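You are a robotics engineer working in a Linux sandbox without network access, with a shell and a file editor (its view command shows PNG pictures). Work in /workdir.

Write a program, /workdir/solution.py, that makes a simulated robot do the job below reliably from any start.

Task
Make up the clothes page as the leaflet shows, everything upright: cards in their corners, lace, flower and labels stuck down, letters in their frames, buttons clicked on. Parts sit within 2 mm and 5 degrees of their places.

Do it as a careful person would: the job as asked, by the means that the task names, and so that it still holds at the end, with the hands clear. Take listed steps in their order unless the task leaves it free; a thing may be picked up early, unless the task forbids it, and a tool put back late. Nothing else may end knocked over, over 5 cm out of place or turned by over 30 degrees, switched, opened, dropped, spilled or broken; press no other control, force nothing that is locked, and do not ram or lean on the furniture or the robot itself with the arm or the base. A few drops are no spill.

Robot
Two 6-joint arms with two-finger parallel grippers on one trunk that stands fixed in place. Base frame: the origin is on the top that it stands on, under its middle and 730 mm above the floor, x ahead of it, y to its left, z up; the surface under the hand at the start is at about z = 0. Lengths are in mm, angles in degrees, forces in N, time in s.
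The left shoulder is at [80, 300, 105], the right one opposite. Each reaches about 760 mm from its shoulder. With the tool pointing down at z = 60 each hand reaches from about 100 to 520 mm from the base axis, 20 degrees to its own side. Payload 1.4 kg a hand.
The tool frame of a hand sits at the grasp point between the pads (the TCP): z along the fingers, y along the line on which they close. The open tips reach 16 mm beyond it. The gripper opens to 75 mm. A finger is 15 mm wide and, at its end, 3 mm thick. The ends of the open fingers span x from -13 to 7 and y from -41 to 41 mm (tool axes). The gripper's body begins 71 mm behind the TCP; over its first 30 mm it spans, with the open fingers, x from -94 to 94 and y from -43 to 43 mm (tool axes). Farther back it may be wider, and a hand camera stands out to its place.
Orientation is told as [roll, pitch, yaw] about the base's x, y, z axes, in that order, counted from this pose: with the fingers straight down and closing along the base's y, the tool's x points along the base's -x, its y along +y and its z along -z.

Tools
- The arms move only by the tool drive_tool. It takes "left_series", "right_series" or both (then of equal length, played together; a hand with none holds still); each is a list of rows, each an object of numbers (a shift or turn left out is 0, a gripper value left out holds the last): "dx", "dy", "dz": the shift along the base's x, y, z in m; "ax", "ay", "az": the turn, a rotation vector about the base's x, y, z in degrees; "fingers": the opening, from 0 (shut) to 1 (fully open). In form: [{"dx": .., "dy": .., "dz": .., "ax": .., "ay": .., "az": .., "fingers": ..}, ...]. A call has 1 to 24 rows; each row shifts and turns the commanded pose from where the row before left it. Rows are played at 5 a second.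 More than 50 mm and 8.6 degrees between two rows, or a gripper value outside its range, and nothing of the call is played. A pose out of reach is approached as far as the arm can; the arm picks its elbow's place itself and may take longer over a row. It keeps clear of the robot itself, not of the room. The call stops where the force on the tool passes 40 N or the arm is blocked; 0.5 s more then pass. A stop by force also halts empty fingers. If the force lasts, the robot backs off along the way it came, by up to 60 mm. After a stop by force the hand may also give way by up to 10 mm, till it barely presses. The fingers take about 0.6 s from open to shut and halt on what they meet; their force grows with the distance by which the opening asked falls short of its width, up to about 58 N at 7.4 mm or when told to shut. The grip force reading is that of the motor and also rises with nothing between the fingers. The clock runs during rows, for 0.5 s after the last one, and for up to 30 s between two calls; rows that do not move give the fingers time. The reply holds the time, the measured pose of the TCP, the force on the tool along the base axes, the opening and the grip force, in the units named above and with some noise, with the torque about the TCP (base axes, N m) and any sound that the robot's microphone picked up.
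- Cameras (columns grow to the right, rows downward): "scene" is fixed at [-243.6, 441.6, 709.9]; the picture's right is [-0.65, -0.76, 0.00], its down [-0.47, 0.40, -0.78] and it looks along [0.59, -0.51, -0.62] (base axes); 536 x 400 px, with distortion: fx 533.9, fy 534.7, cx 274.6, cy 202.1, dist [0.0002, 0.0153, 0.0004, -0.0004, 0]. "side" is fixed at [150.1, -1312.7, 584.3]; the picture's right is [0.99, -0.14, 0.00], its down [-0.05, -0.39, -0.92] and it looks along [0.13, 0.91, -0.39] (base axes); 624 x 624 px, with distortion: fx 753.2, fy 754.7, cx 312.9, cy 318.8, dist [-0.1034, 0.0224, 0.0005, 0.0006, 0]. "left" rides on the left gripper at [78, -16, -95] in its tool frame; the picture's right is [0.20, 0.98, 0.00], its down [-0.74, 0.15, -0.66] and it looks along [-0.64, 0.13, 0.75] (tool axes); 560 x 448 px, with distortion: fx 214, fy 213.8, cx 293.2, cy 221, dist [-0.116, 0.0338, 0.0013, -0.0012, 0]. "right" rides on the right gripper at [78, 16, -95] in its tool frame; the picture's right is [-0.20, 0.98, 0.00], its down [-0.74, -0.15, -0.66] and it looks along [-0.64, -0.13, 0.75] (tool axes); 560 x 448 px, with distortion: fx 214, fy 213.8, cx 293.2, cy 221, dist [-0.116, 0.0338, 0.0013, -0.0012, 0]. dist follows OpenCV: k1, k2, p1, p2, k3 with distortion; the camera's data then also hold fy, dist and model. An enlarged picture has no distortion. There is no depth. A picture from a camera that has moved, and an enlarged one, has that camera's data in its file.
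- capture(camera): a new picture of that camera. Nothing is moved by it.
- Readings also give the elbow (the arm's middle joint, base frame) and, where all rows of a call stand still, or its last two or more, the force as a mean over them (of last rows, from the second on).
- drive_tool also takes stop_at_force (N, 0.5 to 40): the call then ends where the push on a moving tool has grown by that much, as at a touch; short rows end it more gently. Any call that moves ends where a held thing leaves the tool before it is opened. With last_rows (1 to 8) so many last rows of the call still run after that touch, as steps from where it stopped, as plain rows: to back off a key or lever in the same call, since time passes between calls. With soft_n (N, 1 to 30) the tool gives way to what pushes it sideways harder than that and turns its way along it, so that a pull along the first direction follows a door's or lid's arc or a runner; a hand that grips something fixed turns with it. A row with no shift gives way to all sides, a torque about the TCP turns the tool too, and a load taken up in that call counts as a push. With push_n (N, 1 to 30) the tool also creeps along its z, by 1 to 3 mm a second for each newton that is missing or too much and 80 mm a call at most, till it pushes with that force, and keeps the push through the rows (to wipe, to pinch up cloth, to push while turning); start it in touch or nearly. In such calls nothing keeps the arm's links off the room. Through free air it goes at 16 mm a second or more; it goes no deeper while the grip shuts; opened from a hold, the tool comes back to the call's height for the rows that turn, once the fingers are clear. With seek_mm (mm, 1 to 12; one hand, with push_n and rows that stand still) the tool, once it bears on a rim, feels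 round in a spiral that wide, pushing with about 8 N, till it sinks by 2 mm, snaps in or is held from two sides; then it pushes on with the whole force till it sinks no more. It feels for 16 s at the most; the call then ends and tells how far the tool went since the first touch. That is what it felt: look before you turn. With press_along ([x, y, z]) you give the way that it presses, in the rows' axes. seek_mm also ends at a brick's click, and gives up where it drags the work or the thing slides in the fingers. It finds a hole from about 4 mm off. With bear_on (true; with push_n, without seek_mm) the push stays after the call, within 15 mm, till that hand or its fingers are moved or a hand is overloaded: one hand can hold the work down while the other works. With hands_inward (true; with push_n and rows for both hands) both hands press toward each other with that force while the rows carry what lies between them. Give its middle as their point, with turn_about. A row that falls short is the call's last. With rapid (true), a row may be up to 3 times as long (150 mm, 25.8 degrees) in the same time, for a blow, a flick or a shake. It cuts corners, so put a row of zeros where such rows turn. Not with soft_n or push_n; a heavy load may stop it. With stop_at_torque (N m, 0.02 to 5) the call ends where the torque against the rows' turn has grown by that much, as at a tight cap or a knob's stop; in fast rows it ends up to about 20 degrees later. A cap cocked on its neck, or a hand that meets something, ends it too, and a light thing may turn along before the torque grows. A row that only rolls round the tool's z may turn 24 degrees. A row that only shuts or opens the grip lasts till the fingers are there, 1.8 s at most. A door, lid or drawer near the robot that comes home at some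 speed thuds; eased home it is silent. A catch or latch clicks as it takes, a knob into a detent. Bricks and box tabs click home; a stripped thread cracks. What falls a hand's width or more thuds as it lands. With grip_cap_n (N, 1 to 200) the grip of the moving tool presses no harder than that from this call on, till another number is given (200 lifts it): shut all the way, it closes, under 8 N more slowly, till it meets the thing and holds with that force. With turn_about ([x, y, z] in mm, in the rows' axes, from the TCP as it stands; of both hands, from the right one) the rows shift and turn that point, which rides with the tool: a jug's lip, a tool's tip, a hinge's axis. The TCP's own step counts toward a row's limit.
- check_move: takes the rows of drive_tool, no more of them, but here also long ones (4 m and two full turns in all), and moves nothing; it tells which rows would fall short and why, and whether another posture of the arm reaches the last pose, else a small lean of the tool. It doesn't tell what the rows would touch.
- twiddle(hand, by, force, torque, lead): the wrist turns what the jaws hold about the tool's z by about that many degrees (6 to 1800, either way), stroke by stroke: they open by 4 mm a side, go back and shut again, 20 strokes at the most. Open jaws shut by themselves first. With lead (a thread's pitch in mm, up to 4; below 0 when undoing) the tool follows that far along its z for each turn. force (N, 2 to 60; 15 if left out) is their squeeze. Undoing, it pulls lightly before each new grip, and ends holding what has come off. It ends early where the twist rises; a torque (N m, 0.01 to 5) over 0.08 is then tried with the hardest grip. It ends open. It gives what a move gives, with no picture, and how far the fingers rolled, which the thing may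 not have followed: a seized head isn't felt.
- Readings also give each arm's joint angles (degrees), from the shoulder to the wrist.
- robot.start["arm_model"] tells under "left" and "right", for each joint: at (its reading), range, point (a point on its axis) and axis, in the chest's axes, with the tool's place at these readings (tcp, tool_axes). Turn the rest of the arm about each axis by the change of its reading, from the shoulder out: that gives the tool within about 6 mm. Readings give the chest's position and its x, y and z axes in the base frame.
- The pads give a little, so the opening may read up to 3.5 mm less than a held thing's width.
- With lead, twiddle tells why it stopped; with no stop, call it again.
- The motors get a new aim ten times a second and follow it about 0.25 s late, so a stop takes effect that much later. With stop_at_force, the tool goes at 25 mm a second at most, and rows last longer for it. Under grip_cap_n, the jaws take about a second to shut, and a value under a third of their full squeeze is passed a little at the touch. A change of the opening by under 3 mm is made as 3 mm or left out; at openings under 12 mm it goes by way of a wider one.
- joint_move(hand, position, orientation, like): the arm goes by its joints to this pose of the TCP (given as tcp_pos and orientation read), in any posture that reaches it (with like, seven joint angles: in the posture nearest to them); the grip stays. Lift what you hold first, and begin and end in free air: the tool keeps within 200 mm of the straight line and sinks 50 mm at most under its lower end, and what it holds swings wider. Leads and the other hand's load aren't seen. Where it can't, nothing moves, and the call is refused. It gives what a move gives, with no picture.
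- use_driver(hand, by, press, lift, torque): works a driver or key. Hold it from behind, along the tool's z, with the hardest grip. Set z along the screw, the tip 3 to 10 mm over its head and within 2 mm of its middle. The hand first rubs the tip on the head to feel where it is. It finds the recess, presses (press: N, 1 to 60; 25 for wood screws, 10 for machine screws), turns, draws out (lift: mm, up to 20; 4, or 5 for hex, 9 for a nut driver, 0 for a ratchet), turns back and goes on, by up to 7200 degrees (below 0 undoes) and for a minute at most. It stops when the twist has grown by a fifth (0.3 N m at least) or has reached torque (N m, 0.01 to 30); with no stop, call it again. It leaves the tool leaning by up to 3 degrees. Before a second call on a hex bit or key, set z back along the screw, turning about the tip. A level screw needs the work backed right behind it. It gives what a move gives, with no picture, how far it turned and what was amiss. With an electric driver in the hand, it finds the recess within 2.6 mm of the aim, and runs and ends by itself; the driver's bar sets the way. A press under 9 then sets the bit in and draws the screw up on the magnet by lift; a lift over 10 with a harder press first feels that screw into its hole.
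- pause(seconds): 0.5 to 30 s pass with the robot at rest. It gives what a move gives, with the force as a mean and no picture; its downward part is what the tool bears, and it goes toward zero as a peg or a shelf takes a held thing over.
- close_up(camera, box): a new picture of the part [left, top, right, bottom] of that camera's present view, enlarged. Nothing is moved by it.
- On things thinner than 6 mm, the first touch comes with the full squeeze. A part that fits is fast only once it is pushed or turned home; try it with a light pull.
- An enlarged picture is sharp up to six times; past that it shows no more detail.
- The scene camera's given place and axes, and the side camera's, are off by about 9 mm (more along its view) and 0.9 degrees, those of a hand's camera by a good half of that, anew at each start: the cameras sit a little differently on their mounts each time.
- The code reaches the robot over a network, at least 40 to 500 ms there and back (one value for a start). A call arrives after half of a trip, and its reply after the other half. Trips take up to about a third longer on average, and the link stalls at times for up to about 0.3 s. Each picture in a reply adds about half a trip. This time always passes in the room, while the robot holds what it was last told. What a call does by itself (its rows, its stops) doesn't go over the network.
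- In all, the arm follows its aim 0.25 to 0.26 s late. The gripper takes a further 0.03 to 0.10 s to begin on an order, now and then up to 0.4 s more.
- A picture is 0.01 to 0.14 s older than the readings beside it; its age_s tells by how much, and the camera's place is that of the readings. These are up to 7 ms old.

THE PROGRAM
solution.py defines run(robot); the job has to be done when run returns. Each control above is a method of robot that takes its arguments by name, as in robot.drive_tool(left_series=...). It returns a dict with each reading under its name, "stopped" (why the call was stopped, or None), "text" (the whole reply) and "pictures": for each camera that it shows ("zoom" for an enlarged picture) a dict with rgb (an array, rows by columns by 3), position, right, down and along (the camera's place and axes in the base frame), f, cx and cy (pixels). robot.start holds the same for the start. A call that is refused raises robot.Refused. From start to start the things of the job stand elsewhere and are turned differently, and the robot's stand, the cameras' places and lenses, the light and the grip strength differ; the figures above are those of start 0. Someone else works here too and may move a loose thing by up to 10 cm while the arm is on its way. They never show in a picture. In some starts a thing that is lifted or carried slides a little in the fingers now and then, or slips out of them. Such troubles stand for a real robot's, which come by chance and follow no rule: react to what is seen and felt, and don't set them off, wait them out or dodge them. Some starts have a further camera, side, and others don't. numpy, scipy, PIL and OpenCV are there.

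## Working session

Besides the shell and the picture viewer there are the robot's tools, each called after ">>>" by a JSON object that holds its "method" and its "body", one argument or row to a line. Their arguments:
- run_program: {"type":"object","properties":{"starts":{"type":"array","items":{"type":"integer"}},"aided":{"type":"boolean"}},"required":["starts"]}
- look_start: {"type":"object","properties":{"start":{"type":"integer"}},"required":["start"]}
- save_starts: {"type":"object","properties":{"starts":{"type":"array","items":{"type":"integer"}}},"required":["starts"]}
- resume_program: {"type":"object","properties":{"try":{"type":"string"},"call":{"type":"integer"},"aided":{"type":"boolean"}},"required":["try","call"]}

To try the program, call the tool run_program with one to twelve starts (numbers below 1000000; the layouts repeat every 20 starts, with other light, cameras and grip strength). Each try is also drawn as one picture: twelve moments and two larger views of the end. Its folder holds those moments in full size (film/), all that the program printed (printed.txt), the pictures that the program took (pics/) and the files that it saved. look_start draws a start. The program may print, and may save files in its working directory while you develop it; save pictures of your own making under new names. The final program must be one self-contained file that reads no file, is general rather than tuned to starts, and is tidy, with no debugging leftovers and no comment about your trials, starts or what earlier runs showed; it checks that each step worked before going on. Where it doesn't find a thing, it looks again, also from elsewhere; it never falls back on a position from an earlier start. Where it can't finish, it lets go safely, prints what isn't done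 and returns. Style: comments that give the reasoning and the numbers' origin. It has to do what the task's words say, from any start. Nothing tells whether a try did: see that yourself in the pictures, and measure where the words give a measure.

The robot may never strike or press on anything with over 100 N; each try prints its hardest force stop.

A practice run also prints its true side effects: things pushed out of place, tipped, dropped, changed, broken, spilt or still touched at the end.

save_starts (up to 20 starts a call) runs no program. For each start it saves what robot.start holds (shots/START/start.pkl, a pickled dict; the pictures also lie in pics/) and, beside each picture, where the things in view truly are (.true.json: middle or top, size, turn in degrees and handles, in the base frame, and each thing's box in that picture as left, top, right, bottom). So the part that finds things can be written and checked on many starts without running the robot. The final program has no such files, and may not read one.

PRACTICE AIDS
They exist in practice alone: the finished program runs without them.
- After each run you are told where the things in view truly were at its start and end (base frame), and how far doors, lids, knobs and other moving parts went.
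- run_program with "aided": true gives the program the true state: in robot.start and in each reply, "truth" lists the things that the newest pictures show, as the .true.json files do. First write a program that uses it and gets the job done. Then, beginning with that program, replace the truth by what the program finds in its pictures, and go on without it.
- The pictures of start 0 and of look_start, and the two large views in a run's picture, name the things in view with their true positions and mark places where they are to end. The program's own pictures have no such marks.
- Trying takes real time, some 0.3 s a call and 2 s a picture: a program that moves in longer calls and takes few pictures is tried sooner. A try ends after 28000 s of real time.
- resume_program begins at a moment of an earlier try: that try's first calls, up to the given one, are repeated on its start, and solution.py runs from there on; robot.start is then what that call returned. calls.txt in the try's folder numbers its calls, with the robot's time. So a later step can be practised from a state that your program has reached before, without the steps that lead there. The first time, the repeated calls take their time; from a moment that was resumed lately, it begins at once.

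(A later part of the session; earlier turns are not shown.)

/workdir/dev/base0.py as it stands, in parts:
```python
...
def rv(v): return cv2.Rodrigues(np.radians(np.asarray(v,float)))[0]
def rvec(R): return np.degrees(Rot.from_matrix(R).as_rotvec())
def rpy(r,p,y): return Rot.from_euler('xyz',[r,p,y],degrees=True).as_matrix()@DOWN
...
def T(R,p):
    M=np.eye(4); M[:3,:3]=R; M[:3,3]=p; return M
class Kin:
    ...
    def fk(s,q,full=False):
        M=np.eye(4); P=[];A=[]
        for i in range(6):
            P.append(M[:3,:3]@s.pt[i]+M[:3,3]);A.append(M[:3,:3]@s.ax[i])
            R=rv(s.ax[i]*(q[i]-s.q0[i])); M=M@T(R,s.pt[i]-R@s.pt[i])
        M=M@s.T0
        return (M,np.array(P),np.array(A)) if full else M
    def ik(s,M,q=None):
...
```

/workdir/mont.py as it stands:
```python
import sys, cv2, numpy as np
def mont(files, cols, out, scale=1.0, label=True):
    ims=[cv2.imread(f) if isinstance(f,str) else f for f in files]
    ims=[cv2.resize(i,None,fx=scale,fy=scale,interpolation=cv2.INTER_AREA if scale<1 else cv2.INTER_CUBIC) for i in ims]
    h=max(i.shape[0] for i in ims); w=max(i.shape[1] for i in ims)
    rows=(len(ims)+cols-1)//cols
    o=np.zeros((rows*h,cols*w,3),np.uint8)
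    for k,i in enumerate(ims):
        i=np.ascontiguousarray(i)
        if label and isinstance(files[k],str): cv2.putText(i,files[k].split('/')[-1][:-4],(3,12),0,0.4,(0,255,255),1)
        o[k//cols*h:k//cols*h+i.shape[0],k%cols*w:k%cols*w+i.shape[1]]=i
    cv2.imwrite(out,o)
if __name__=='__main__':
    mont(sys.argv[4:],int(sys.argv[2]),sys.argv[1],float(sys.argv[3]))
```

>>> {"method": "run_program", "body": {
  "starts": [0,3],
  "aided": true
}}

```text
start 0: the program ran to its end; ended at 315 s after 292 calls; force stops 0; side effects: none; picture: runs/004_start0/film.png
truly, at the start (base frame, mm): outfit card middle [453.0, 135.0, 28.0], turned -90.0 degrees; floral card middle [353.0, 260.0, 28.0], turned -90.0 degrees; style card middle [353.0, 135.0, 28.0], turned -90.0 degrees; brands card middle [453.0, 260.0, 28.0], turned -90.0 degrees; lace trim middle [258.0, 240.0, 27.0], turned -90.0 degrees; peach flower middle [258.0, 125.0, 33.0], turned -90.0 degrees; clothing label middle [338.0, -330.0, 28.0], turned -90.0 degrees; clothing label middle [338.0, -415.0, 28.0], turned -90.0 degrees; clothing label middle [338.0, -245.0, 28.0], turned -90.0 degrees; letter tile middle [461.0, -291.0, 24.0], turned 74.0 degrees; letter tile middle [425.0, -382.0, 24.0], turned -59.0 degrees; letter tile middle [327.0, -458.0, 24.0], turned 11.0 degrees; letter tile middle [490.0, -32.0, 24.0], turned -87.0 degrees; letter tile middle [482.0, -505.0, 6.0], turned -175.0 degrees; letter tile middle [466.0, -212.0, 24.0], turned -100.0 degrees; letter tile middle [557.0, -300.0, 9.0], turned 71.0 degrees
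truly, at the end (base frame, mm): outfit card middle [453.0, 135.0, 28.0], turned -90.0 degrees; floral card middle [353.0, 260.0, 28.0], turned -90.0 degrees; style card middle [353.0, 135.0, 28.0], turned -90.0 degrees; brands card middle [453.0, 260.0, 28.0], turned -90.0 degrees; lace trim middle [258.0, 240.0, 27.0], turned -90.0 degrees; peach flower middle [258.0, 125.0, 33.0], turned -90.0 degrees; clothing label middle [338.0, -330.0, 28.0], turned -90.0 degrees; clothing label middle [338.0, -415.0, 28.0], turned -90.0 degrees; clothing label middle [338.0, -245.0, 28.0], turned -90.0 degrees; letter tile middle [461.0, -291.0, 24.0], turned 74.0 degrees; letter tile middle [425.0, -382.0, 24.0], turned -59.0 degrees; letter tile middle [327.0, -458.0, 24.0], turned 11.0 degrees; letter tile middle [490.0, -32.0, 24.0], turned -87.0 degrees; letter tile middle [482.0, -505.0, 6.0], turned -175.0 degrees; letter tile middle [466.0, -212.0, 24.0], turned -100.0 degrees; letter tile middle [557.0, -300.0, 9.0], turned 71.0 degrees

start 3: the program ran to its end; ended at 309 s after 292 calls; force stops 0; side effects: none; picture: runs/004_start3/film.png
truly, at the start (base frame, mm): outfit card middle [453.0, 235.0, 28.0], turned -90.0 degrees; floral card middle [353.0, 360.0, 28.0], turned -90.0 degrees; style card middle [353.0, 235.0, 28.0], turned -90.0 degrees; brands card middle [453.0, 360.0, 28.0], turned -90.0 degrees; lace trim middle [258.0, 340.0, 27.0], turned -90.0 degrees; peach flower middle [258.0, 225.0, 33.0], turned -90.0 degrees; clothing label middle [338.0, -230.0, 28.0], turned -90.0 degrees; clothing label middle [338.0, -315.0, 28.0], turned -90.0 degrees; clothing label middle [338.0, -145.0, 28.0], turned -90.0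 degrees; letter tile middle [522.0, -332.0, 9.0], turned -88.0 degrees; letter tile middle [506.0, -261.0, 24.0], turned 63.0 degrees; letter tile middle [328.0, -374.0, 9.0], turned -5.0 degrees; letter tile middle [392.0, -108.0, 24.0], turned -145.0 degrees; letter tile middle [396.0, -225.0, 24.0], turned -41.0 degrees; letter tile middle [465.0, -37.0, 24.0], turned 92.0 degrees; letter tile middle [436.0, -357.0, 24.0], turned 106.0 degrees
truly, at the end (base frame, mm): outfit card middle [453.0, 235.0, 28.0], turned -90.0 degrees; floral card middle [353.0, 360.0, 28.0], turned -90.0 degrees; style card middle [353.0, 235.0, 28.0], turned -90.0 degrees; brands card middle [453.0, 360.0, 28.0], turned -90.0 degrees; lace trim middle [258.0, 340.0, 27.0], turned -90.0 degrees; peach flower middle [258.0, 225.0, 33.0], turned -90.0 degrees; clothing label middle [338.0, -230.0, 28.0], turned -90.0 degrees; clothing label middle [338.0, -315.0, 28.0], turned -90.0 degrees; clothing label middle [338.0, -145.0, 28.0], turned -90.0 degrees; letter tile middle [522.0, -332.0, 9.0], turned -88.0 degrees; letter tile middle [506.0, -261.0, 24.0], turned 63.0 degrees; letter tile middle [328.0, -374.0, 9.0], turned -5.0 degrees; letter tile middle [392.0, -108.0, 24.0], turned -145.0 degrees; letter tile middle [396.0, -225.0, 24.0], turned -41.0 degrees; letter tile middle [465.0, -37.0, 24.0], turned 92.0 degrees; letter tile middle [436.0, -357.0, 24.0], turned 106.0 degrees
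```

```bash
cd /workdir; ls runs; df -h . | tail -1; du -sh runs
```

```text
002_start12
003_start0
004_start0
004_start3
/dev/vda        252G  1.9G   80G   3% /
464M	runs
```

```bash
cd /workdir; ls -l --time-style=full-iso runs/004_start*/log.pkl runs/004_start*/pics/000_left.png runs/004_start*/solution.py; cat > /tmp/v.py <<'EOF'
import sys; sys.path[:0]=['/workdir/dev','/workdir']
from base0 import *
from mont import mont
ims=[]
for r in ['004_start0','004_start3']:
    log=pickle.load(open(f'/workdir/runs/{r}/log.pkl','rb'))
    ims+=[e['pic']['rgb'][::-1,::-1,::-1] for e in log if e.get('tag')=='leaf' and e['box'] is not None]
mont(ims,5,'/workdir/v/a.png',0.55)
EOF
python3 /tmp/v.py
```

```text
-rw-r--r-- 1 agent agent 146222527 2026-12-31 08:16:28.002737560 +0000 runs/004_start0/log.pkl
-rw-r--r-- 1 agent agent    344028 1970-01-01 00:00:00.000000000 +0000 runs/004_start0/pics/000_left.png
-rw-r--r-- 1 agent agent      6256 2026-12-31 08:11:55.016411872 +0000 runs/004_start0/solution.py
-rw-r--r-- 1 agent agent 146222971 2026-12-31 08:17:28.674740120 +0000 runs/004_start3/log.pkl
-rw-r--r-- 1 agent agent    341973 1970-01-01 00:00:00.000000000 +0000 runs/004_start3/pics/000_left.png
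-rw-r--r-- 1 agent agent      6256 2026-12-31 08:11:54.878782344 +0000 runs/004_start3/solution.py
```

View /workdir/v/a.png

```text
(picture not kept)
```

```bash
cd /workdir; cat > dev/vis0.py <<'EOF'
import sys; sys.path[:0]=['/workdir/dev','/workdir']
from base0 import *
from mont import mont
from scipy.optimize import least_squares
def campose(p):
    R=Rot.from_matrix(np.c_[p['right'],p['down'],p['along']]).as_matrix()
    return T(R,p['position'])
def KD(p): return np.array([[p['f'],0,p['cx']],[0,p.get('fy',p['f']),p['cy']],[0,0,1.]]),np.array(p.get('dist',np.zeros(5)),float)
def proj(p,C,P):
    P=np.asarray(P,float); d=(P-C[:3,3])@C[:3,:3]; z=np.maximum(d[...,2],1e-3); x=d[...,0]/z; y=d[...,1]/z
    if 'dist' in p:
        k1,k2,p1,p2,k3=p['dist']; r2=x*x+y*y; g=1+k1*r2+k2*r2*r2
        x,y=x*g+2*p1*x*y+p2*(r2+2*x*x),y*g+p1*(r2+2*y*y)+2*p2*x*y
    return np.stack([p['cx']+p['f']*x,p['cy']+p.get('fy',p['f'])*y],-1)
def norm(p,uv):
    K,D=KD(p); return cv2.undistortPointsIter(np.asarray(uv,float).reshape(-1,1,2),K,D,None,None,(3,50,1e-10)).reshape(-1,2)
def onplane(p,C,uv,z):
    n=norm(p,uv); d=np.c_[n,np.ones(len(n))]@C[:3,:3].T
    return C[:3,3]+d*((z-C[2,3])/d[:,2])[:,None]
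def ortho(p,C,u0,u1,v0,v1,z,res,img=None):
    # frame X right, Y up
    U,V=np.meshgrid(u0+res*np.arange(int(round((u1-u0)/res))+1),v1-res*np.arange(int(round((v1-v0)/res))+1))
    uv=np.clip(proj(p,C,np.stack([U,V,U*0+z],-1)),-1e4,1e4).astype(np.float32)
    im=p['rgb'] if img is None else img
    m=(uv[...,0]>1)&(uv[...,0]<im.shape[1]-2)&(uv[...,1]>1)&(uv[...,1]<im.shape[0]-2)
    return cv2.remap(im,uv[...,0],uv[...,1],cv2.INTER_CUBIC),m
def pageT(x,y,z): return T(rv([0,0,-90]),[x,y,z])
def inv(M): return np.linalg.inv(M)
def exp(x): return T(rv(x[3:]),x[:3])
def save(f,rgb): cv2.imwrite('/workdir/v/'+f,np.clip(rgb,0,255).astype(np.uint8)[...,::-1] if rgb.ndim==3 else np.clip(rgb,0,255).astype(np.uint8))
def load(r): return pickle.load(open(f'/workdir/runs/{r}/log.pkl','rb'))
EOF
cat > /tmp/v.py <<'EOF'
import sys; sys.path[:0]=['/workdir/dev','/workdir']
from vis0 import *
import json
p=json.load(open('/workdir/runs/002_start12/pics/002_zoom.json')); p={k:np.array(v) for k,v in p.items()}; p['rgb']=cv2.imread('/workdir/runs/002_start12/pics/002_zoom.png')[...,::-1]
C=inv(pageT(353,-115,21))@campose(p)
print(onplane(p,C,np.array([[92,140],[535,63],[687,448],[164,555]])/1.5,0))
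H=cv2.getPerspectiveTransform(np.float32([[92,140],[535,63],[687,448],[164,555]])/1.5,np.float32([[50,50],[1000,50],[1000,1000],[50,1000]]))
save('a.png',cv2.warpPerspective(p['rgb'],H,(1050,1050),flags=cv2.INTER_CUBIC))
p=json.load(open('/workdir/runs/002_start12/pics/003_zoom.json')); p={k:np.array(v) for k,v in p.items()}
print(onplane(p,C,(np.array([[1240,235],[1393,209],[1403,302],[1243,331],[999,127],[1145,103],[1144,187],[989,211]])-[804,0])/1.5,9))
EOF
python3 /tmp/v.py
```

```text
[[ -95.05   86.43    0.  ]
 [ 108.15   87.92    0.  ]
 [ 108.54 -115.57    0.  ]
 [ -94.35 -116.09    0.  ]]
[[-236.91   27.91    9.  ]
 [-160.27   27.35    9.  ]
 [-159.76  -29.54    9.  ]
 [-235.99  -29.2     9.  ]
 [-362.59  127.45    9.  ]
 [-286.65  127.76    9.  ]
 [-285.25   69.4     9.  ]
 [-362.15   70.89    9.  ]]
```

View /workdir/v/a.png

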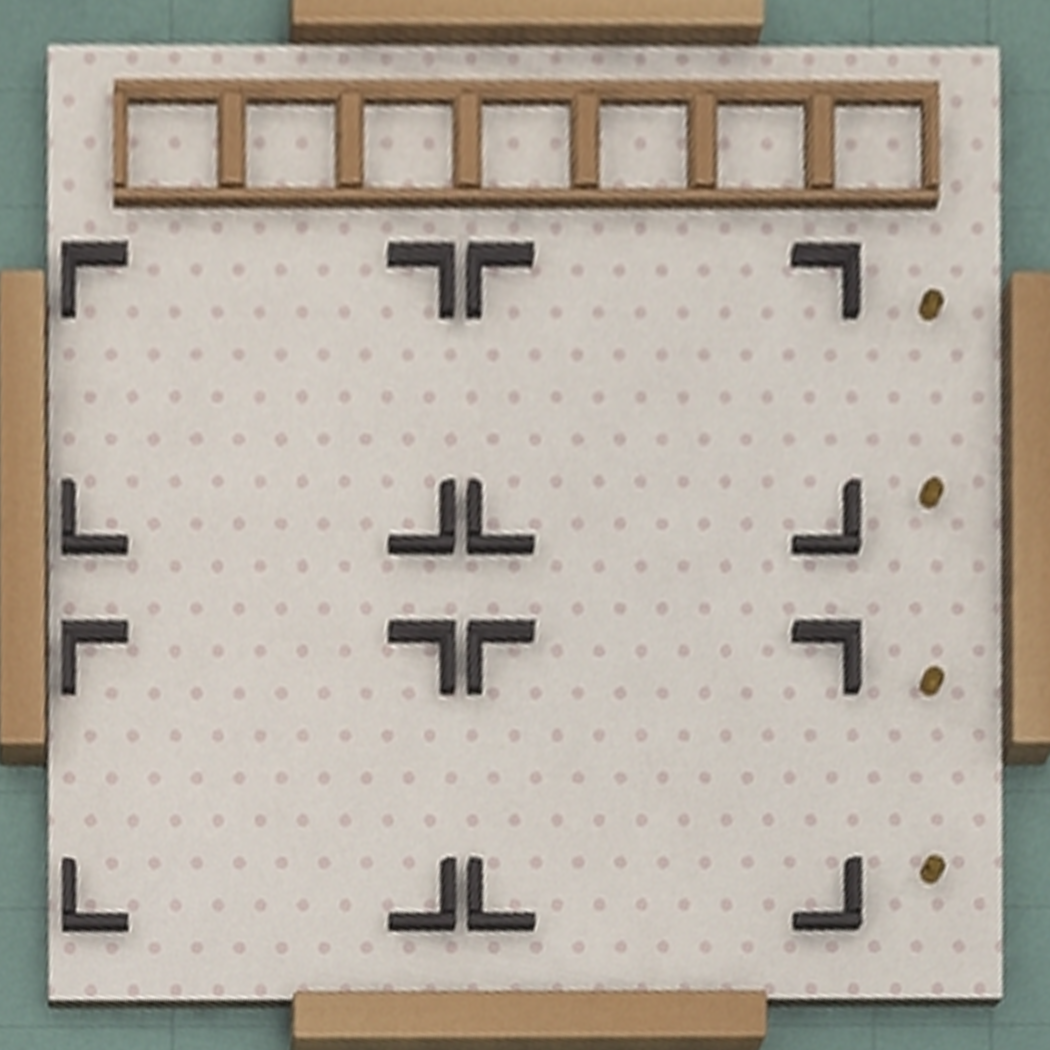

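```bash
cd /workdir; cat >> dev/vis0.py <<'EOF'
DOTS=np.array([(-92.5-4.5*(k%2)+9*i,99-9*k,0) for k in range(23) for i in range(23) if -92.5-4.5*(k%2)+9*i<99],float)
def rects():
    R=[]
    for cx in (-56.5,29.5):
        for cy in (26.5,-53.5):
            for sx in(-1,1):
                for sy in(-1,1):
                    R.append((cx+sx*40,cy+sy*24.5,1.5,7,0)); R.append((cx+sx*34.5,cy+sy*30.5,7,1.5,0))
    R+=[(0,80+11,87.5,1.5,1),(0,80-11,87.5,1.5,1)]+[(-62.5+25*i,80,2.6,11,1) for i in range(6)]+[(-86,80,1.5,11,1),(86,80,1.5,11,1)]
    R+=[(86.5,46.5-40*i,2,2,1) for i in range(4)]
    return R
def template():
    t=np.full((281,281),0.5,np.float32); t[39:242,39:242]=1
    for x,y,a,b,k in rects(): t[int(round(140-y-b)):int(round(140-y+b))+1,int(round(140+x-a)):int(round(140+x+a))+1]=0.2 if k==0 else 0.4
    return t
TPL=template()
def handmask(p):
    # coarse: everything below the finger tips
    h,w=p['rgb'].shape[:2]
    y=(np.arange(h)[:,None]-p['cy'])/p['f']+np.zeros((1,w))
    return y<-0.2 
def coarse(p,C):
    g=cv2.cvtColor(p['rgb'],cv2.COLOR_RGB2GRAY).astype(np.float32)
    hm=handmask(p).astype(np.float32)
    for it,sg in enumerate([5,5,3,1.5]):
        r=170 if it==0 else 140
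        o,m=ortho(p,C,-r,r,-r,r,1,1,g); m&=ortho(p,C,-r,r,-r,r,1,1,hm)[0]>0.9
        mf=m.astype(np.float32)
        ob=cv2.GaussianBlur(o*mf,(0,0),sg)/(cv2.GaussianBlur(mf,(0,0),sg)+1e-4); tb=cv2.GaussianBlur(TPL,(0,0),sg)
        if it==0:
            tb=cv2.copyMakeBorder(tb,60,60,60,60,cv2.BORDER_REPLICATE)
            s=cv2.matchTemplate(tb,ob,cv2.TM_CCOEFF_NORMED,mask=mf); j=np.unravel_index(np.argmax(s),s.shape)
            C=exp(np.array([j[1]-30,30-j[0],0,0,0,0.]))@C; continue
        try: cc,H=cv2.findTransformECC(tb,ob,np.eye(3,dtype=np.float32),cv2.MOTION_HOMOGRAPHY,(3,40,1e-5),m.astype(np.uint8),1)
        except cv2.error: return None
        G=np.array([(a,b) for a in range(40,241,20) for b in range(40,241,20)],float); Q=cv2.perspectiveTransform(G[None],H)[0]
        k=[0<=q[0]<280 and 0<=q[1]<280 and m[int(q[1]),int(q[0])] for q in Q]; G=G[k];Q=Q[k]
        if len(G)<6: return None
        f=lambda A:np.c_[A[:,0]-140,140-A[:,1],np.ones(len(A))]
        uv=proj(p,C,f(Q)); C=pnp(p,C,f(G),uv)[0]
    return C
def pnp(p,C,P,uv,fs=1.0):
    r=least_squares(lambda x:(proj(p,exp(x)@C,P)-uv).ravel(),np.zeros(6),loss='soft_l1',f_scale=fs)
    return exp(r.x)@C,r.fun.reshape(-1,2)
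def finddots(p,C,rad=2.5):
    res=0.25
    o,m=ortho(p,C,-104,104,-104,104,0,res); o=np.log(o.astype(np.float32)+5)
    g=o[...,1]*0.6+o[...,2]*0.4
    s=cv2.GaussianBlur(g,(0,0),1.5/res)-cv2.GaussianBlur(g,(0,0),0.7/res)
    bad=cv2.dilate(((cv2.dilate(cv2.GaussianBlur(g,(0,0),2),np.ones((25,25)))-cv2.GaussianBlur(g,(0,0),2)>0.33)|~m).astype(np.uint8),cv2.getStructuringElement(2,(25,25)))>0
    out=[];w=int(rad/res)
    for i,d in enumerate(DOTS):
        a=int(round((d[0]+104)/res));b=int(round((104-d[1])/res))
        q=s[b-w:b+w+1,a-w:a+w+1]; y,x=np.unravel_index(np.argmax(q),q.shape)
        if min(x,y)==0 or max(x,y)==2*w or bad[b-w+y,a-w+x] or q[y,x]<0.03: continue
        dx=0.5*(q[y,x-1]-q[y,x+1])/(q[y,x-1]-2*q[y,x]+q[y,x+1]); dy=0.5*(q[y-1,x]-q[y+1,x])/(q[y-1,x]-2*q[y,x]+q[y+1,x])
        out.append((i,(a-w+x+dx)*res-104,104-(b-w+y+dy)*res,0))
    out=np.array(out).reshape(-1,4)
    return out[:,0].astype(int),proj(p,C,out[:,1:])
def fine(p,C):
    for rad in (3,1.5,1):
        i,uv=finddots(p,C,rad)
        if len(i)<15: return None
        C,r=pnp(p,C,DOTS[i],uv,0.2)
    return C,i,uv,r
EOF
cat > /tmp/reg.py <<'EOF'
import sys; sys.path[:0]=['/workdir/dev','/workdir']
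from vis0 import *
run,Y=sys.argv[1],float(sys.argv[2])
log=load(run); out=[]
W=pageT(338,Y,21)
for k,e in enumerate(log):
    if e.get('tag')!='page': continue
    p=e['pic']
    if e['box'] is None: C=coarse(p,inv(W)@campose(p))
    f=None if C is None else fine(p,C)
    if f is None: print(k,'fail',end='; '); continue
    d=inv(C)@f[0]; C=f[0]
    print(k,len(f[1]),'%.2f'%np.median(np.abs(f[3])),end='; ')
    out.append(dict(k=k,side=e['side'],zoom=e['box'] is not None,C=C,i=f[1],uv=f[2],r=f[3],q=e['q'],pose=e['pose'],cam=campose(p),p={a:b for a,b in p.items() if a!='rgb'},force=e['force']))
pickle.dump(out,open(f'/workdir/runs/{run}/reg.pkl','wb'))
EOF
(python3 /tmp/reg.py 004_start0 -65 > /tmp/o1 & python3 /tmp/reg.py 004_start3 35 > /tmp/o2; wait); cat /tmp/o1; echo; echo; cat /tmp/o2
```

```text
1 fail; 2 fail; 4 fail; 5 fail; 7 fail; 8 fail; 10 fail; 11 fail; 13 fail; 14 fail; 16 fail; 17 fail; 19 17 0.44; 20 22 0.81; 22 fail; 23 fail; 25 fail; 26 fail; 28 fail; 29 fail; 31 fail; 32 fail; 34 fail; 35 fail; 37 fail; 38 fail; 40 fail; 41 fail; 43 fail; 44 fail; 46 fail; 47 fail; 49 18 0.36; 50 17 0.53; 52 fail; 53 fail; 55 fail; 56 fail; 58 fail; 59 22 0.43; 61 321 0.07; 62 296 0.10; 64 fail; 65 fail; 67 fail; 68 fail; 70 306 0.08; 71 306 0.10; 73 fail; 74 fail; 76 fail; 77 18 0.47; 79 fail; 80 fail; 82 fail; 83 fail; 85 297 0.08; 86 325 0.11; 88 fail; 89 fail; 91 278 0.09; 92 281 0.10; 94 19 0.43; 95 23 0.75; 97 255 0.08; 98 322 0.10; 100 fail; 101 fail; 103 fail; 104 fail; 106 fail; 107 fail; 109 fail; 110 fail; 112 23 0.39; 113 28 0.64; 115 fail; 116 15 0.32; 118 16 0.13; 119 fail; 121 331 0.08; 122 284 0.09; 124 317 0.08; 125 288 0.11; 127 fail; 128 fail; 130 310 0.08; 131 301 0.10; 133 fail; 134 fail; 152 fail; 153 fail; 155 fail; 156 fail; 158 fail; 159 fail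; 161 fail; 162 fail; 164 fail; 165 15 0.26; 167 fail; 168 fail; 170 fail; 171 fail; 173 fail; 174 fail; 176 32 0.16; 177 24 0.20; 179 20 0.23; 180 27 0.40; 182 318 0.06; 183 230 0.10; 185 16 0.25; 186 24 0.63; 188 15 0.13; 189 33 0.36; 191 fail; 192 fail; 194 fail; 195 fail; 197 277 0.08; 198 202 0.09; 200 fail; 201 fail; 203 fail; 204 19 0.48; 206 fail; 207 fail; 209 38 0.35; 210 34 0.56; 212 fail; 213 fail; 215 fail; 216 15 0.27; 218 249 0.08; 219 184 0.10; 221 fail; 222 fail; 224 fail; 225 fail; 227 19 0.17; 228 17 0.32; 230 276 0.07; 231 197 0.08; 233 fail; 234 fail; 236 fail; 237 fail; 239 fail; 240 fail; 242 fail; 243 fail; 245 310 0.06; 246 264 0.09; 248 fail; 249 fail; 251 19 0.20; 252 24 0.45; 254 fail; 255 fail; 257 300 0.07; 258 207 0.08; 260 fail; 261 fail; 263 20 0.19; 264 22 0.30; 266 fail; 267 fail; 269 17 0.27; 270 fail; 272 fail; 273 fail; 275 282 0.06; 276 219 0.09; 278 272 0.07; 279 180 0.08; 281 313 0.07; 282 272 0.09; 284 fail; 285 fail; 

1 15 0.27; 2 16 0.60; 4 fail; 5 fail; 7 fail; 8 fail; 10 fail; 11 fail; 13 fail; 14 fail; 16 fail; 17 fail; 19 fail; 20 fail; 22 fail; 23 fail; 25 fail; 26 fail; 28 fail; 29 fail; 31 fail; 32 fail; 34 fail; 35 fail; 37 fail; 38 fail; 40 272 0.06; 41 305 0.07; 43 fail; 44 fail; 46 fail; 47 fail; 49 fail; 50 15 0.43; 52 fail; 53 fail; 55 fail; 56 fail; 58 fail; 59 fail; 61 15 0.21; 62 17 0.42; 64 fail; 65 15 0.31; 67 fail; 68 fail; 70 fail; 71 16 0.36; 73 299 0.05; 74 258 0.06; 76 299 0.06; 77 262 0.08; 79 314 0.05; 80 302 0.07; 82 fail; 83 fail; 85 fail; 86 15 0.26; 88 fail; 89 fail; 91 16 0.30; 92 18 0.36; 94 fail; 95 16 0.42; 97 fail; 98 15 0.65; 100 fail; 101 fail; 103 fail; 104 fail; 106 fail; 107 fail; 109 fail; 110 fail; 112 fail; 113 fail; 115 fail; 116 15 0.32; 118 fail; 119 fail; 121 fail; 122 19 0.47; 124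 fail; 125 fail; 127 fail; 128 fail; 130 fail; 131 16 0.38; 133 298 0.05; 134 281 0.07; 152 54 0.09; 153 295 0.08; 155 31 0.11; 156 216 0.07; 158 fail; 159 fail; 161 fail; 162 fail; 164 93 0.08; 165 197 0.10; 167 fail; 168 fail; 170 fail; 171 fail; 173 88 0.07; 174 186 0.09; 176 fail; 177 fail; 179 23 0.38; 180 34 0.94; 182 63 0.08; 183 261 0.07; 185 126 0.08; 186 260 0.08; 188 fail; 189 fail; 191 fail; 192 fail; 194 fail; 195 fail; 197 44 0.08; 198 280 0.09; 200 fail; 201 fail; 203 fail; 204 fail; 206 fail; 207 fail; 209 fail; 210 fail; 212 fail; 213 15 0.58; 215 fail; 216 fail; 218 fail; 219 fail; 221 fail; 222 fail; 224 fail; 225 fail; 227 fail; 228 125 0.07; 230 fail; 231 fail; 233 fail; 234 fail; 236 fail; 237 fail; 239 fail; 240 fail; 242 fail; 243 fail; 245 fail; 246 fail; 248 fail; 249 fail; 251 fail; 252 fail; 254 fail; 255 fail; 257 fail; 258 fail; 260 fail; 261 fail; 263 fail; 264 26 0.50; 266 fail; 267 fail; 269 fail; 270 fail; 272 fail; 273 fail; 275 37 0.07; 276 286 0.09; 278 fail; 279 fail; 281 fail; 282 fail; 284 164 0.09; 285 285 0.09; 
```

```bash
cd /workdir; cat >> dev/vis0.py <<'EOF'
from scipy.spatial import cKDTree
def alldots(p,C,r=140,res=0.4):
    o,m=ortho(p,C,-r,r,-r,r,0,res); o=np.log(o.astype(np.float32)+5)
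    g=o[...,1]*0.6+o[...,2]*0.4
    s=cv2.GaussianBlur(g,(0,0),1.5/res)-cv2.GaussianBlur(g,(0,0),0.7/res)
    gb=cv2.GaussianBlur(g,(0,0),0.5/res); K=cv2.getStructuringElement(2,(15,15))
    ok=(cv2.dilate(gb,K)-cv2.erode(gb,K)<0.36)&(cv2.erode(m.astype(np.uint8),K)>0)&(s>0.025)&(s==cv2.dilate(s,K))&(cv2.GaussianBlur(o[...,0]-g,(0,0),3)>-0.15)
    y,x=np.nonzero(ok)
    return proj(p,C,np.c_[x*res-r,r-y*res,0*x])
LV=np.array([(9,0),(-9,0),(4.5,9),(-4.5,9),(4.5,-9),(-4.5,-9)])
def coarse(p,C):
    uv=alldots(p,C)
    if len(uv)<20: return None
    for it in range(3):
        P=onplane(p,C,uv,0)[:,:2]
        pr=cKDTree(P).query_pairs(12.5,output_type='ndarray'); d=P[pr[:,1]]-P[pr[:,0]]
        D=np.linalg.norm(d[:,None]-LV,axis=2); k=D.min(1)<(3,2,1)[it]; pr=pr[k]; want=LV[D.argmin(1)[k]]
        mk=lambda x:T(rv(x[:3])@C[:3,:3],C[:3,3]+[0,0,x[3]])
        def f(x):
            P=onplane(p,mk(x),uv,0)[:,:2]; return (P[pr[:,1]]-P[pr[:,0]]-want).ravel()
        C=mk(least_squares(f,np.zeros(4),loss='soft_l1',f_scale=0.3).x)
    P=onplane(p,C,uv,0)[np.unique(pr),:2]
    g=cv2.cvtColor(p['rgb'],cv2.COLOR_RGB2GRAY).astype(np.float32)
    o,m=ortho(p,C,-170,170,-170,170,1,1,np.log(g+5))
    hp=lambda a:cv2.GaussianBlur(a,(0,0),1.2)-cv2.GaussianBlur(a,(0,0),4)
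    ob=np.clip(hp(o),-0.4,0.4)*cv2.erode(m.astype(np.uint8),np.ones((15,15)))
    s=cv2.matchTemplate(cv2.copyMakeBorder(ob,30,30,30,30,0),hp(TPL),cv2.TM_CCORR); j=np.unravel_index(np.argmax(s),s.shape)
    t=np.array([60-j[1],j[0]-60],float)
    dd,ii=cKDTree(DOTS[:,:2]).query(P+t); t+=np.median(DOTS[ii,:2]-P-t,0)
    return exp(np.r_[t,0,0,0,0])@C
EOF
(python3 /tmp/reg.py 004_start0 -65 > /tmp/o1 & python3 /tmp/reg.py 004_start3 35 > /tmp/o2; wait); cat /tmp/o1 /tmp/o2 | tr ';' '\n' | awk '$2=="fail" || $2<100 || $3>0.12' | tr '\n' ';'
```

```text
 5 247 0.13; 20 232 0.13; 32 266 0.13; 82 89 0.11; 118 47 0.07; 152 54 0.09; 155 33 0.12; 158 58 0.09; 161 65 0.09; 164 93 0.08; 176 89 0.08; 179 70 0.07; 182 63 0.08; 197 43 0.08; 203 97 0.07; 209 57 0.07; 212 76 0.07; 215 35 0.11; 218 79 0.08; 221 58 0.08; 227 15 0.06; 233 80 0.08; 236 61 0.07; 239 79 0.09; 245 95 0.08; 248 28 0.08; 254 88 0.08; 269 18 0.08; 275 37 0.07; 281 fail; 282 91 0.06; ;
```

```bash
cd /workdir; cat > /tmp/v.py <<'EOF'
import sys; sys.path[:0]=['/workdir/dev','/workdir']
from vis0 import *
for run in ['004_start0','004_start3']:
    reg=pickle.load(open(f'/workdir/runs/{run}/reg.pkl','rb'))
    for side in ['right','left']:
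        D=[]
        for a,b in zip(reg,reg[1:]):
            if a['side']==side and b['k']==a['k']+1 and len(a['i'])>60:
                d=inv(a['C'])@b['C']; D.append(np.r_[d[:3,3],rvec(d[:3,:3])])
        print(run,side,'zoom vs native',np.median(D,0),np.std(D,0))
        for z in (False,True):
            E=[e for e in reg if e['side']==side and e['zoom']==z and len(e['i'])>60]
            K,Dd=KD(E[0]['p'])
            gd=[np.abs(e['r']).max(1)<0.5 for e in E]
            r=cv2.calibrateCamera([np.float32(DOTS[e['i']][g]) for e,g in zip(E,gd)],[np.float32(e['uv'][g]) for e,g in zip(E,gd)],(560,448),K.copy(),Dd.copy(),flags=cv2.CALIB_USE_INTRINSIC_GUESS|cv2.CALIB_FIX_K3|((cv2.CALIB_ZERO_TANGENT_DIST|cv2.CALIB_FIX_K1|cv2.CALIB_FIX_K2) if z else 0))
            print('  ',z,'%.3f'%r[0],K[[0,1,0,1],[0,1,2,2]],r[1][[0,1,0,1],[0,1,2,2]],['%.4f'%x for x in r[2].ravel()])
        M=[inv(e['pose'])@e['cam'] for e in E]; print('  mount',np.mean(M,0)[:3].round(4).tolist(),np.std(M,0)[:3,3])
EOF
python3 /tmp/v.py
```

```text
004_start0 right zoom vs native [-0.06 -0.13 -0.03 -0.03 -0.04 -0.01] [0.09 0.14 0.07 0.04 0.02 0.02]
   False 0.194 [214.  213.8 293.2 221. ] [213.9  213.66 292.77 220.35] ['-0.1164', '0.0338', '0.0010', '-0.0010', '0.0000']
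   True 0.213 [384.2 384.2 285.  383.2] [384.4  383.9  284.62 382.98] ['0.0000', '0.0000', '0.0000', '0.0000', '0.0000']
  mount [[-0.2032, -0.7381, -0.6433, 77.7303], [0.9791, -0.1532, -0.1335, 15.6664], [0.0, -0.657, 0.7539, -94.8202]] [0.68 0.28 0.26]
004_start0 left zoom vs native [-0.1  -0.24 -0.01 -0.05 -0.03  0.  ] [0.11 0.09 0.08 0.03 0.03 0.02]
   False 0.153 [214.  213.8 293.2 221. ] [213.8  213.5  292.83 220.3 ] ['-0.1165', '0.0341', '0.0011', '-0.0010', '0.0000']
   True 0.168 [384.2 384.2 285.  383.2] [384.27 383.75 284.67 382.73] ['0.0000', '0.0000', '0.0000', '0.0000', '0.0000']
  mount [[0.2022, -0.7384, -0.6434, 77.8906], [0.9793, 0.1523, 0.133, -15.8042], [-0.0002, -0.657, 0.7539, -95.4412]] [0.37 0.27 0.22]
004_start3 right zoom vs native [-0.04 -0.14 -0.03 -0.02 -0.04 -0.01] [0.09 0.1  0.05 0.03 0.02 0.02]
   False 0.129 [214.  213.8 293.2 221. ] [213.83 213.64 292.88 220.29] ['-0.1161', '0.0338', '0.0012', '-0.0009', '0.0000']
   True 0.137 [384.2 384.2 285.  383.2] [384.36 383.73 284.61 382.95] ['0.0000', '0.0000', '0.0000', '0.0000', '0.0000']
  mount [[-0.2034, -0.7382, -0.6432, 78.4274], [0.9791, -0.1529, -0.1341, 16.303], [0.0006, -0.657, 0.7539, -94.9783]] [0.29 0.51 0.21]
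004_start3 left zoom vs native [-0.13 -0.2  -0.04 -0.05  0.   -0.  ] [0.14 0.18 0.08 0.06 0.04 0.03]
   False 0.179 [214.  213.8 293.2 221. ] [213.66 213.5  292.94 219.87] ['-0.1158', '0.0339', '0.0013', '-0.0010', '0.0000']
   True 0.181 [384.2 384.2 285.  383.2] [384.27 383.77 284.66 382.72] ['0.0000', '0.0000', '0.0000', '0.0000', '0.0000']
  mount [[0.2022, -0.7383, -0.6435, 77.3771], [0.9794, 0.1526, 0.1326, -16.1603], [0.0003, -0.657, 0.7539, -95.1535]] [0.23 0.42 0.14]
```

```bash
cd /workdir; sed -i "s/\[p\['f'\],0,p\['cx'\]\],\[0,p.get('fy',p\['f'\]),p\['cy'\]\]/[p['f'],0,p['cx']-.5],[0,p.get('fy',p['f']),p['cy']-.5]/; s/np.stack(\[p\['cx'\]+p\['f'\]\*x,p\['cy'\]+/np.stack([p['cx']-.5+p['f']*x,p['cy']-.5+/" dev/vis0.py; (python3 /tmp/reg.py 004_start0 -65 > /tmp/o1 & python3 /tmp/reg.py 004_start3 35 > /tmp/o2; wait); cat > /tmp/fit.py <<'EOF'
import sys; sys.path[:0]=['/workdir/dev','/workdir']
from vis0 import *
import matplotlib; matplotlib.use('Agg')
EOF
python3 /tmp/fit.py; cat > /tmp/fit.py <<'EOF'
import sys; sys.path[:0]=['/workdir/dev','/workdir']
from vis0 import *
def grav(k,q):
    M,P,A=k.fk(q,True)
    com=[(P[1]+P[2])/2,(P[2]+P[3])/2,(P[3]+P[4])/2,P[5],(M@[-44,0,-75,1])[:3]]; ms=[1.4,1.0,0.45,0.4,0.7]
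    return np.array([sum(m*np.cross(c-P[i],[0,0,-9.81e-3])@A[i] for j,(c,m) in enumerate(zip(com,ms)) if j+1>=i) for i in range(6)])
for run,st,Y in [('004_start0',0,-65),('004_start3',3,35)]:
    reg=pickle.load(open(f'/workdir/runs/{run}/reg.pkl','rb')); d=pickle.load(open(f'/workdir/shots/{st}/start.pkl','rb'))
    for side in ['right','left']:
        k=Kin(d['arm_model'][side],np.array(d['chest position']))
        M0=inv(T(rpy(*d[side+'_orientation']),d[side+'_tcp_pos']))@campose(d['pictures'][side])
        E=[e for e in reg if e['side']==side and e['zoom'] and len(e['i'])>100]
        fkerr=np.array([np.r_[(k.fk(e['q'])-e['pose'])[:3,3],rvec(k.fk(e['q'])[:3,:3]@e['pose'][:3,:3].T)] for e in E]); print(run,side,'fk err',fkerr.mean(0),fkerr.std(0))
        Q=np.array([k.ik(e['cam']@inv(M0),e['q']) for e in E]); G=np.array([grav(k,q) for q in Q])
        S=np.sign(np.diff(np.vstack([k.q0,Q]),axis=0))
        for mode in (0,1,2):
            def f(x,pr=True):
                W=T(rv([0,0,x[3]]),x[:3]+[338,Y,21])@pageT(0,0,0); Mn=M0@exp(x[4:10]); r=[]
                for e,q,g,s in zip(E,Q,G,S):
                    A=k.fk(q+x[10:16]+(mode>0)*x[16:22]*g+(mode>1)*(x[22:28]*np.tanh(g/0.05)+x[28:34]*s)); B=W@e['C']@inv(Mn)
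                    r.append(np.r_[B[:3,3]-A[:3,3],3*rvec(B[:3,:3]@A[:3,:3].T)])
                return np.r_[np.ravel(r),x*np.r_[[.3]*4,[.1]*3,[1]*3,[.2]*6,[.5]*18]] if pr else np.array(r)/[1,1,1,3,3,3]
            r=least_squares(f,np.zeros(34),method='lm',max_nfev=200); x=r.x
            print(' mode',mode,'rms',f(x,False).std(0))
        print('  W',x[:4],'mount',x[4:10],'\n  off',x[10:16],'comp',x[16:22],'\n  gplay',x[22:28],'dirplay',x[28:],'\n  G',G.mean(0),G.std(0))
EOF
time python3 /tmp/fit.py
```

```text
004_start0 right fk err [-0.13  0.06 -0.1  -0.01  0.    0.01] [0.21 0.2  0.21 0.05 0.05 0.05]
 mode 0 rms [0.53 0.82 0.45 0.09 0.17 0.17]
 mode 1 rms [0.42 0.72 0.42 0.09 0.1  0.17]
 mode 2 rms [0.44 0.56 0.41 0.08 0.07 0.11]
  W [-13.42 -11.07   1.63  -0.67] mount [-4.43 -2.82 -2.09  0.1   0.29  0.29] 
  off [-1.35 -0.25  0.06  3.29 -0.87 -1.15] comp [0.   0.02 0.12 0.39 0.39 0.  ] 
  gplay [ 0.   -0.04  0.01  0.08 -0.02  0.07] dirplay [-0.12 -0.03 -0.01 -0.03 -0.06 -0.05] 
  G [ 0.    7.76  5.33  0.27 -0.01 -0.  ] [0.   1.63 0.23 0.23 0.14 0.  ]
004_start0 left fk err [-0.12  0.15 -0.06  0.01  0.01  0.01] [0.18 0.22 0.25 0.05 0.04 0.04]
 mode 0 rms [0.77 0.86 1.15 0.09 0.17 0.18]
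 mode 1 rms [0.76 0.8  1.15 0.11 0.11 0.19]
 mode 2 rms [0.46 0.44 1.13 0.1  0.1  0.12]
  W [-2.74  2.94  2.18  1.89] mount [-1.17 -0.41 -1.57  0.37  0.29  0.18] 
  off [-2.94  0.87  0.19  2.61 -1.86  1.41] comp [ 0.    0.01 -0.08  0.61  0.36 -0.  ] 
  gplay [ 0.    0.14  0.03  1.38  0.06 -0.09] dirplay [-0.14 -0.03  0.02 -0.01 -0.09 -0.02] 
  G [ 0.    9.82  5.53  0.5  -0.    0.  ] [0.   0.97 0.22 0.22 0.16 0.  ]
004_start3 right fk err [ 0.11 -0.1   0.18  0.   -0.02 -0.01] [0.26 0.22 0.3  0.05 0.05 0.05]
 mode 0 rms [0.85 0.68 0.79 0.1  0.11 0.16]
 mode 1 rms [0.76 0.67 0.76 0.09 0.06 0.17]
 mode 2 rms [0.38 0.32 0.77 0.09 0.06 0.09]
  W [-7.07 -8.39  1.39 -0.44] mount [-0.88  0.35 -2.23 -0.07  0.17  0.11] 
  off [-0.52  0.28 -1.06  1.59  0.53 -1.07] comp [0.   0.01 0.23 0.21 0.02 0.  ] 
  gplay [ 0.    0.04 -0.17  0.67  0.06  0.03] dirplay [-0.16 -0.01  0.03  0.01 -0.07 -0.05] 
  G [ 0.    9.38  5.44  0.39 -0.   -0.  ] [0.   1.29 0.19 0.18 0.18 0.  ]
004_start3 left fk err [-0.02 -0.05  0.08 -0.    0.02  0.02] [0.25 0.23 0.27 0.05 0.06 0.05]
 mode 0 rms [0.64 0.76 0.84 0.14 0.13 0.19]
 mode 1 rms [0.6  0.71 0.82 0.13 0.09 0.19]
 mode 2 rms [0.48 0.42 0.81 0.12 0.07 0.14]
  W [-1.57  0.98  3.18  1.62] mount [-4.32  4.48 -5.26  0.22 -0.17  0.2 ] 
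  off [-2.01  0.07  0.98  1.92 -1.87 -4.6 ] comp [ 0.    0.   -0.14  0.32  0.15 -0.01] 
  gplay [ 0.    0.01  0.16  0.31 -0.02 -0.2 ] dirplay [-0.13 -0.04 -0.04 -0.04 -0.04 -0.01] 
  G [ 0.    8.21  5.43  0.39 -0.03  0.  ] [0.   1.23 0.22 0.24 0.16 0.  ]Traceback (most recent call last):
  File "/tmp/fit.py", line 3, in <module>
    import matplotlib; matplotlib.use('Agg')
    ^^^^^^^^^^^^^^^^^
ModuleNotFoundError: No module named 'matplotlib'

real	0m17.953s
user	0m17.972s
sys	0m0.063s
```

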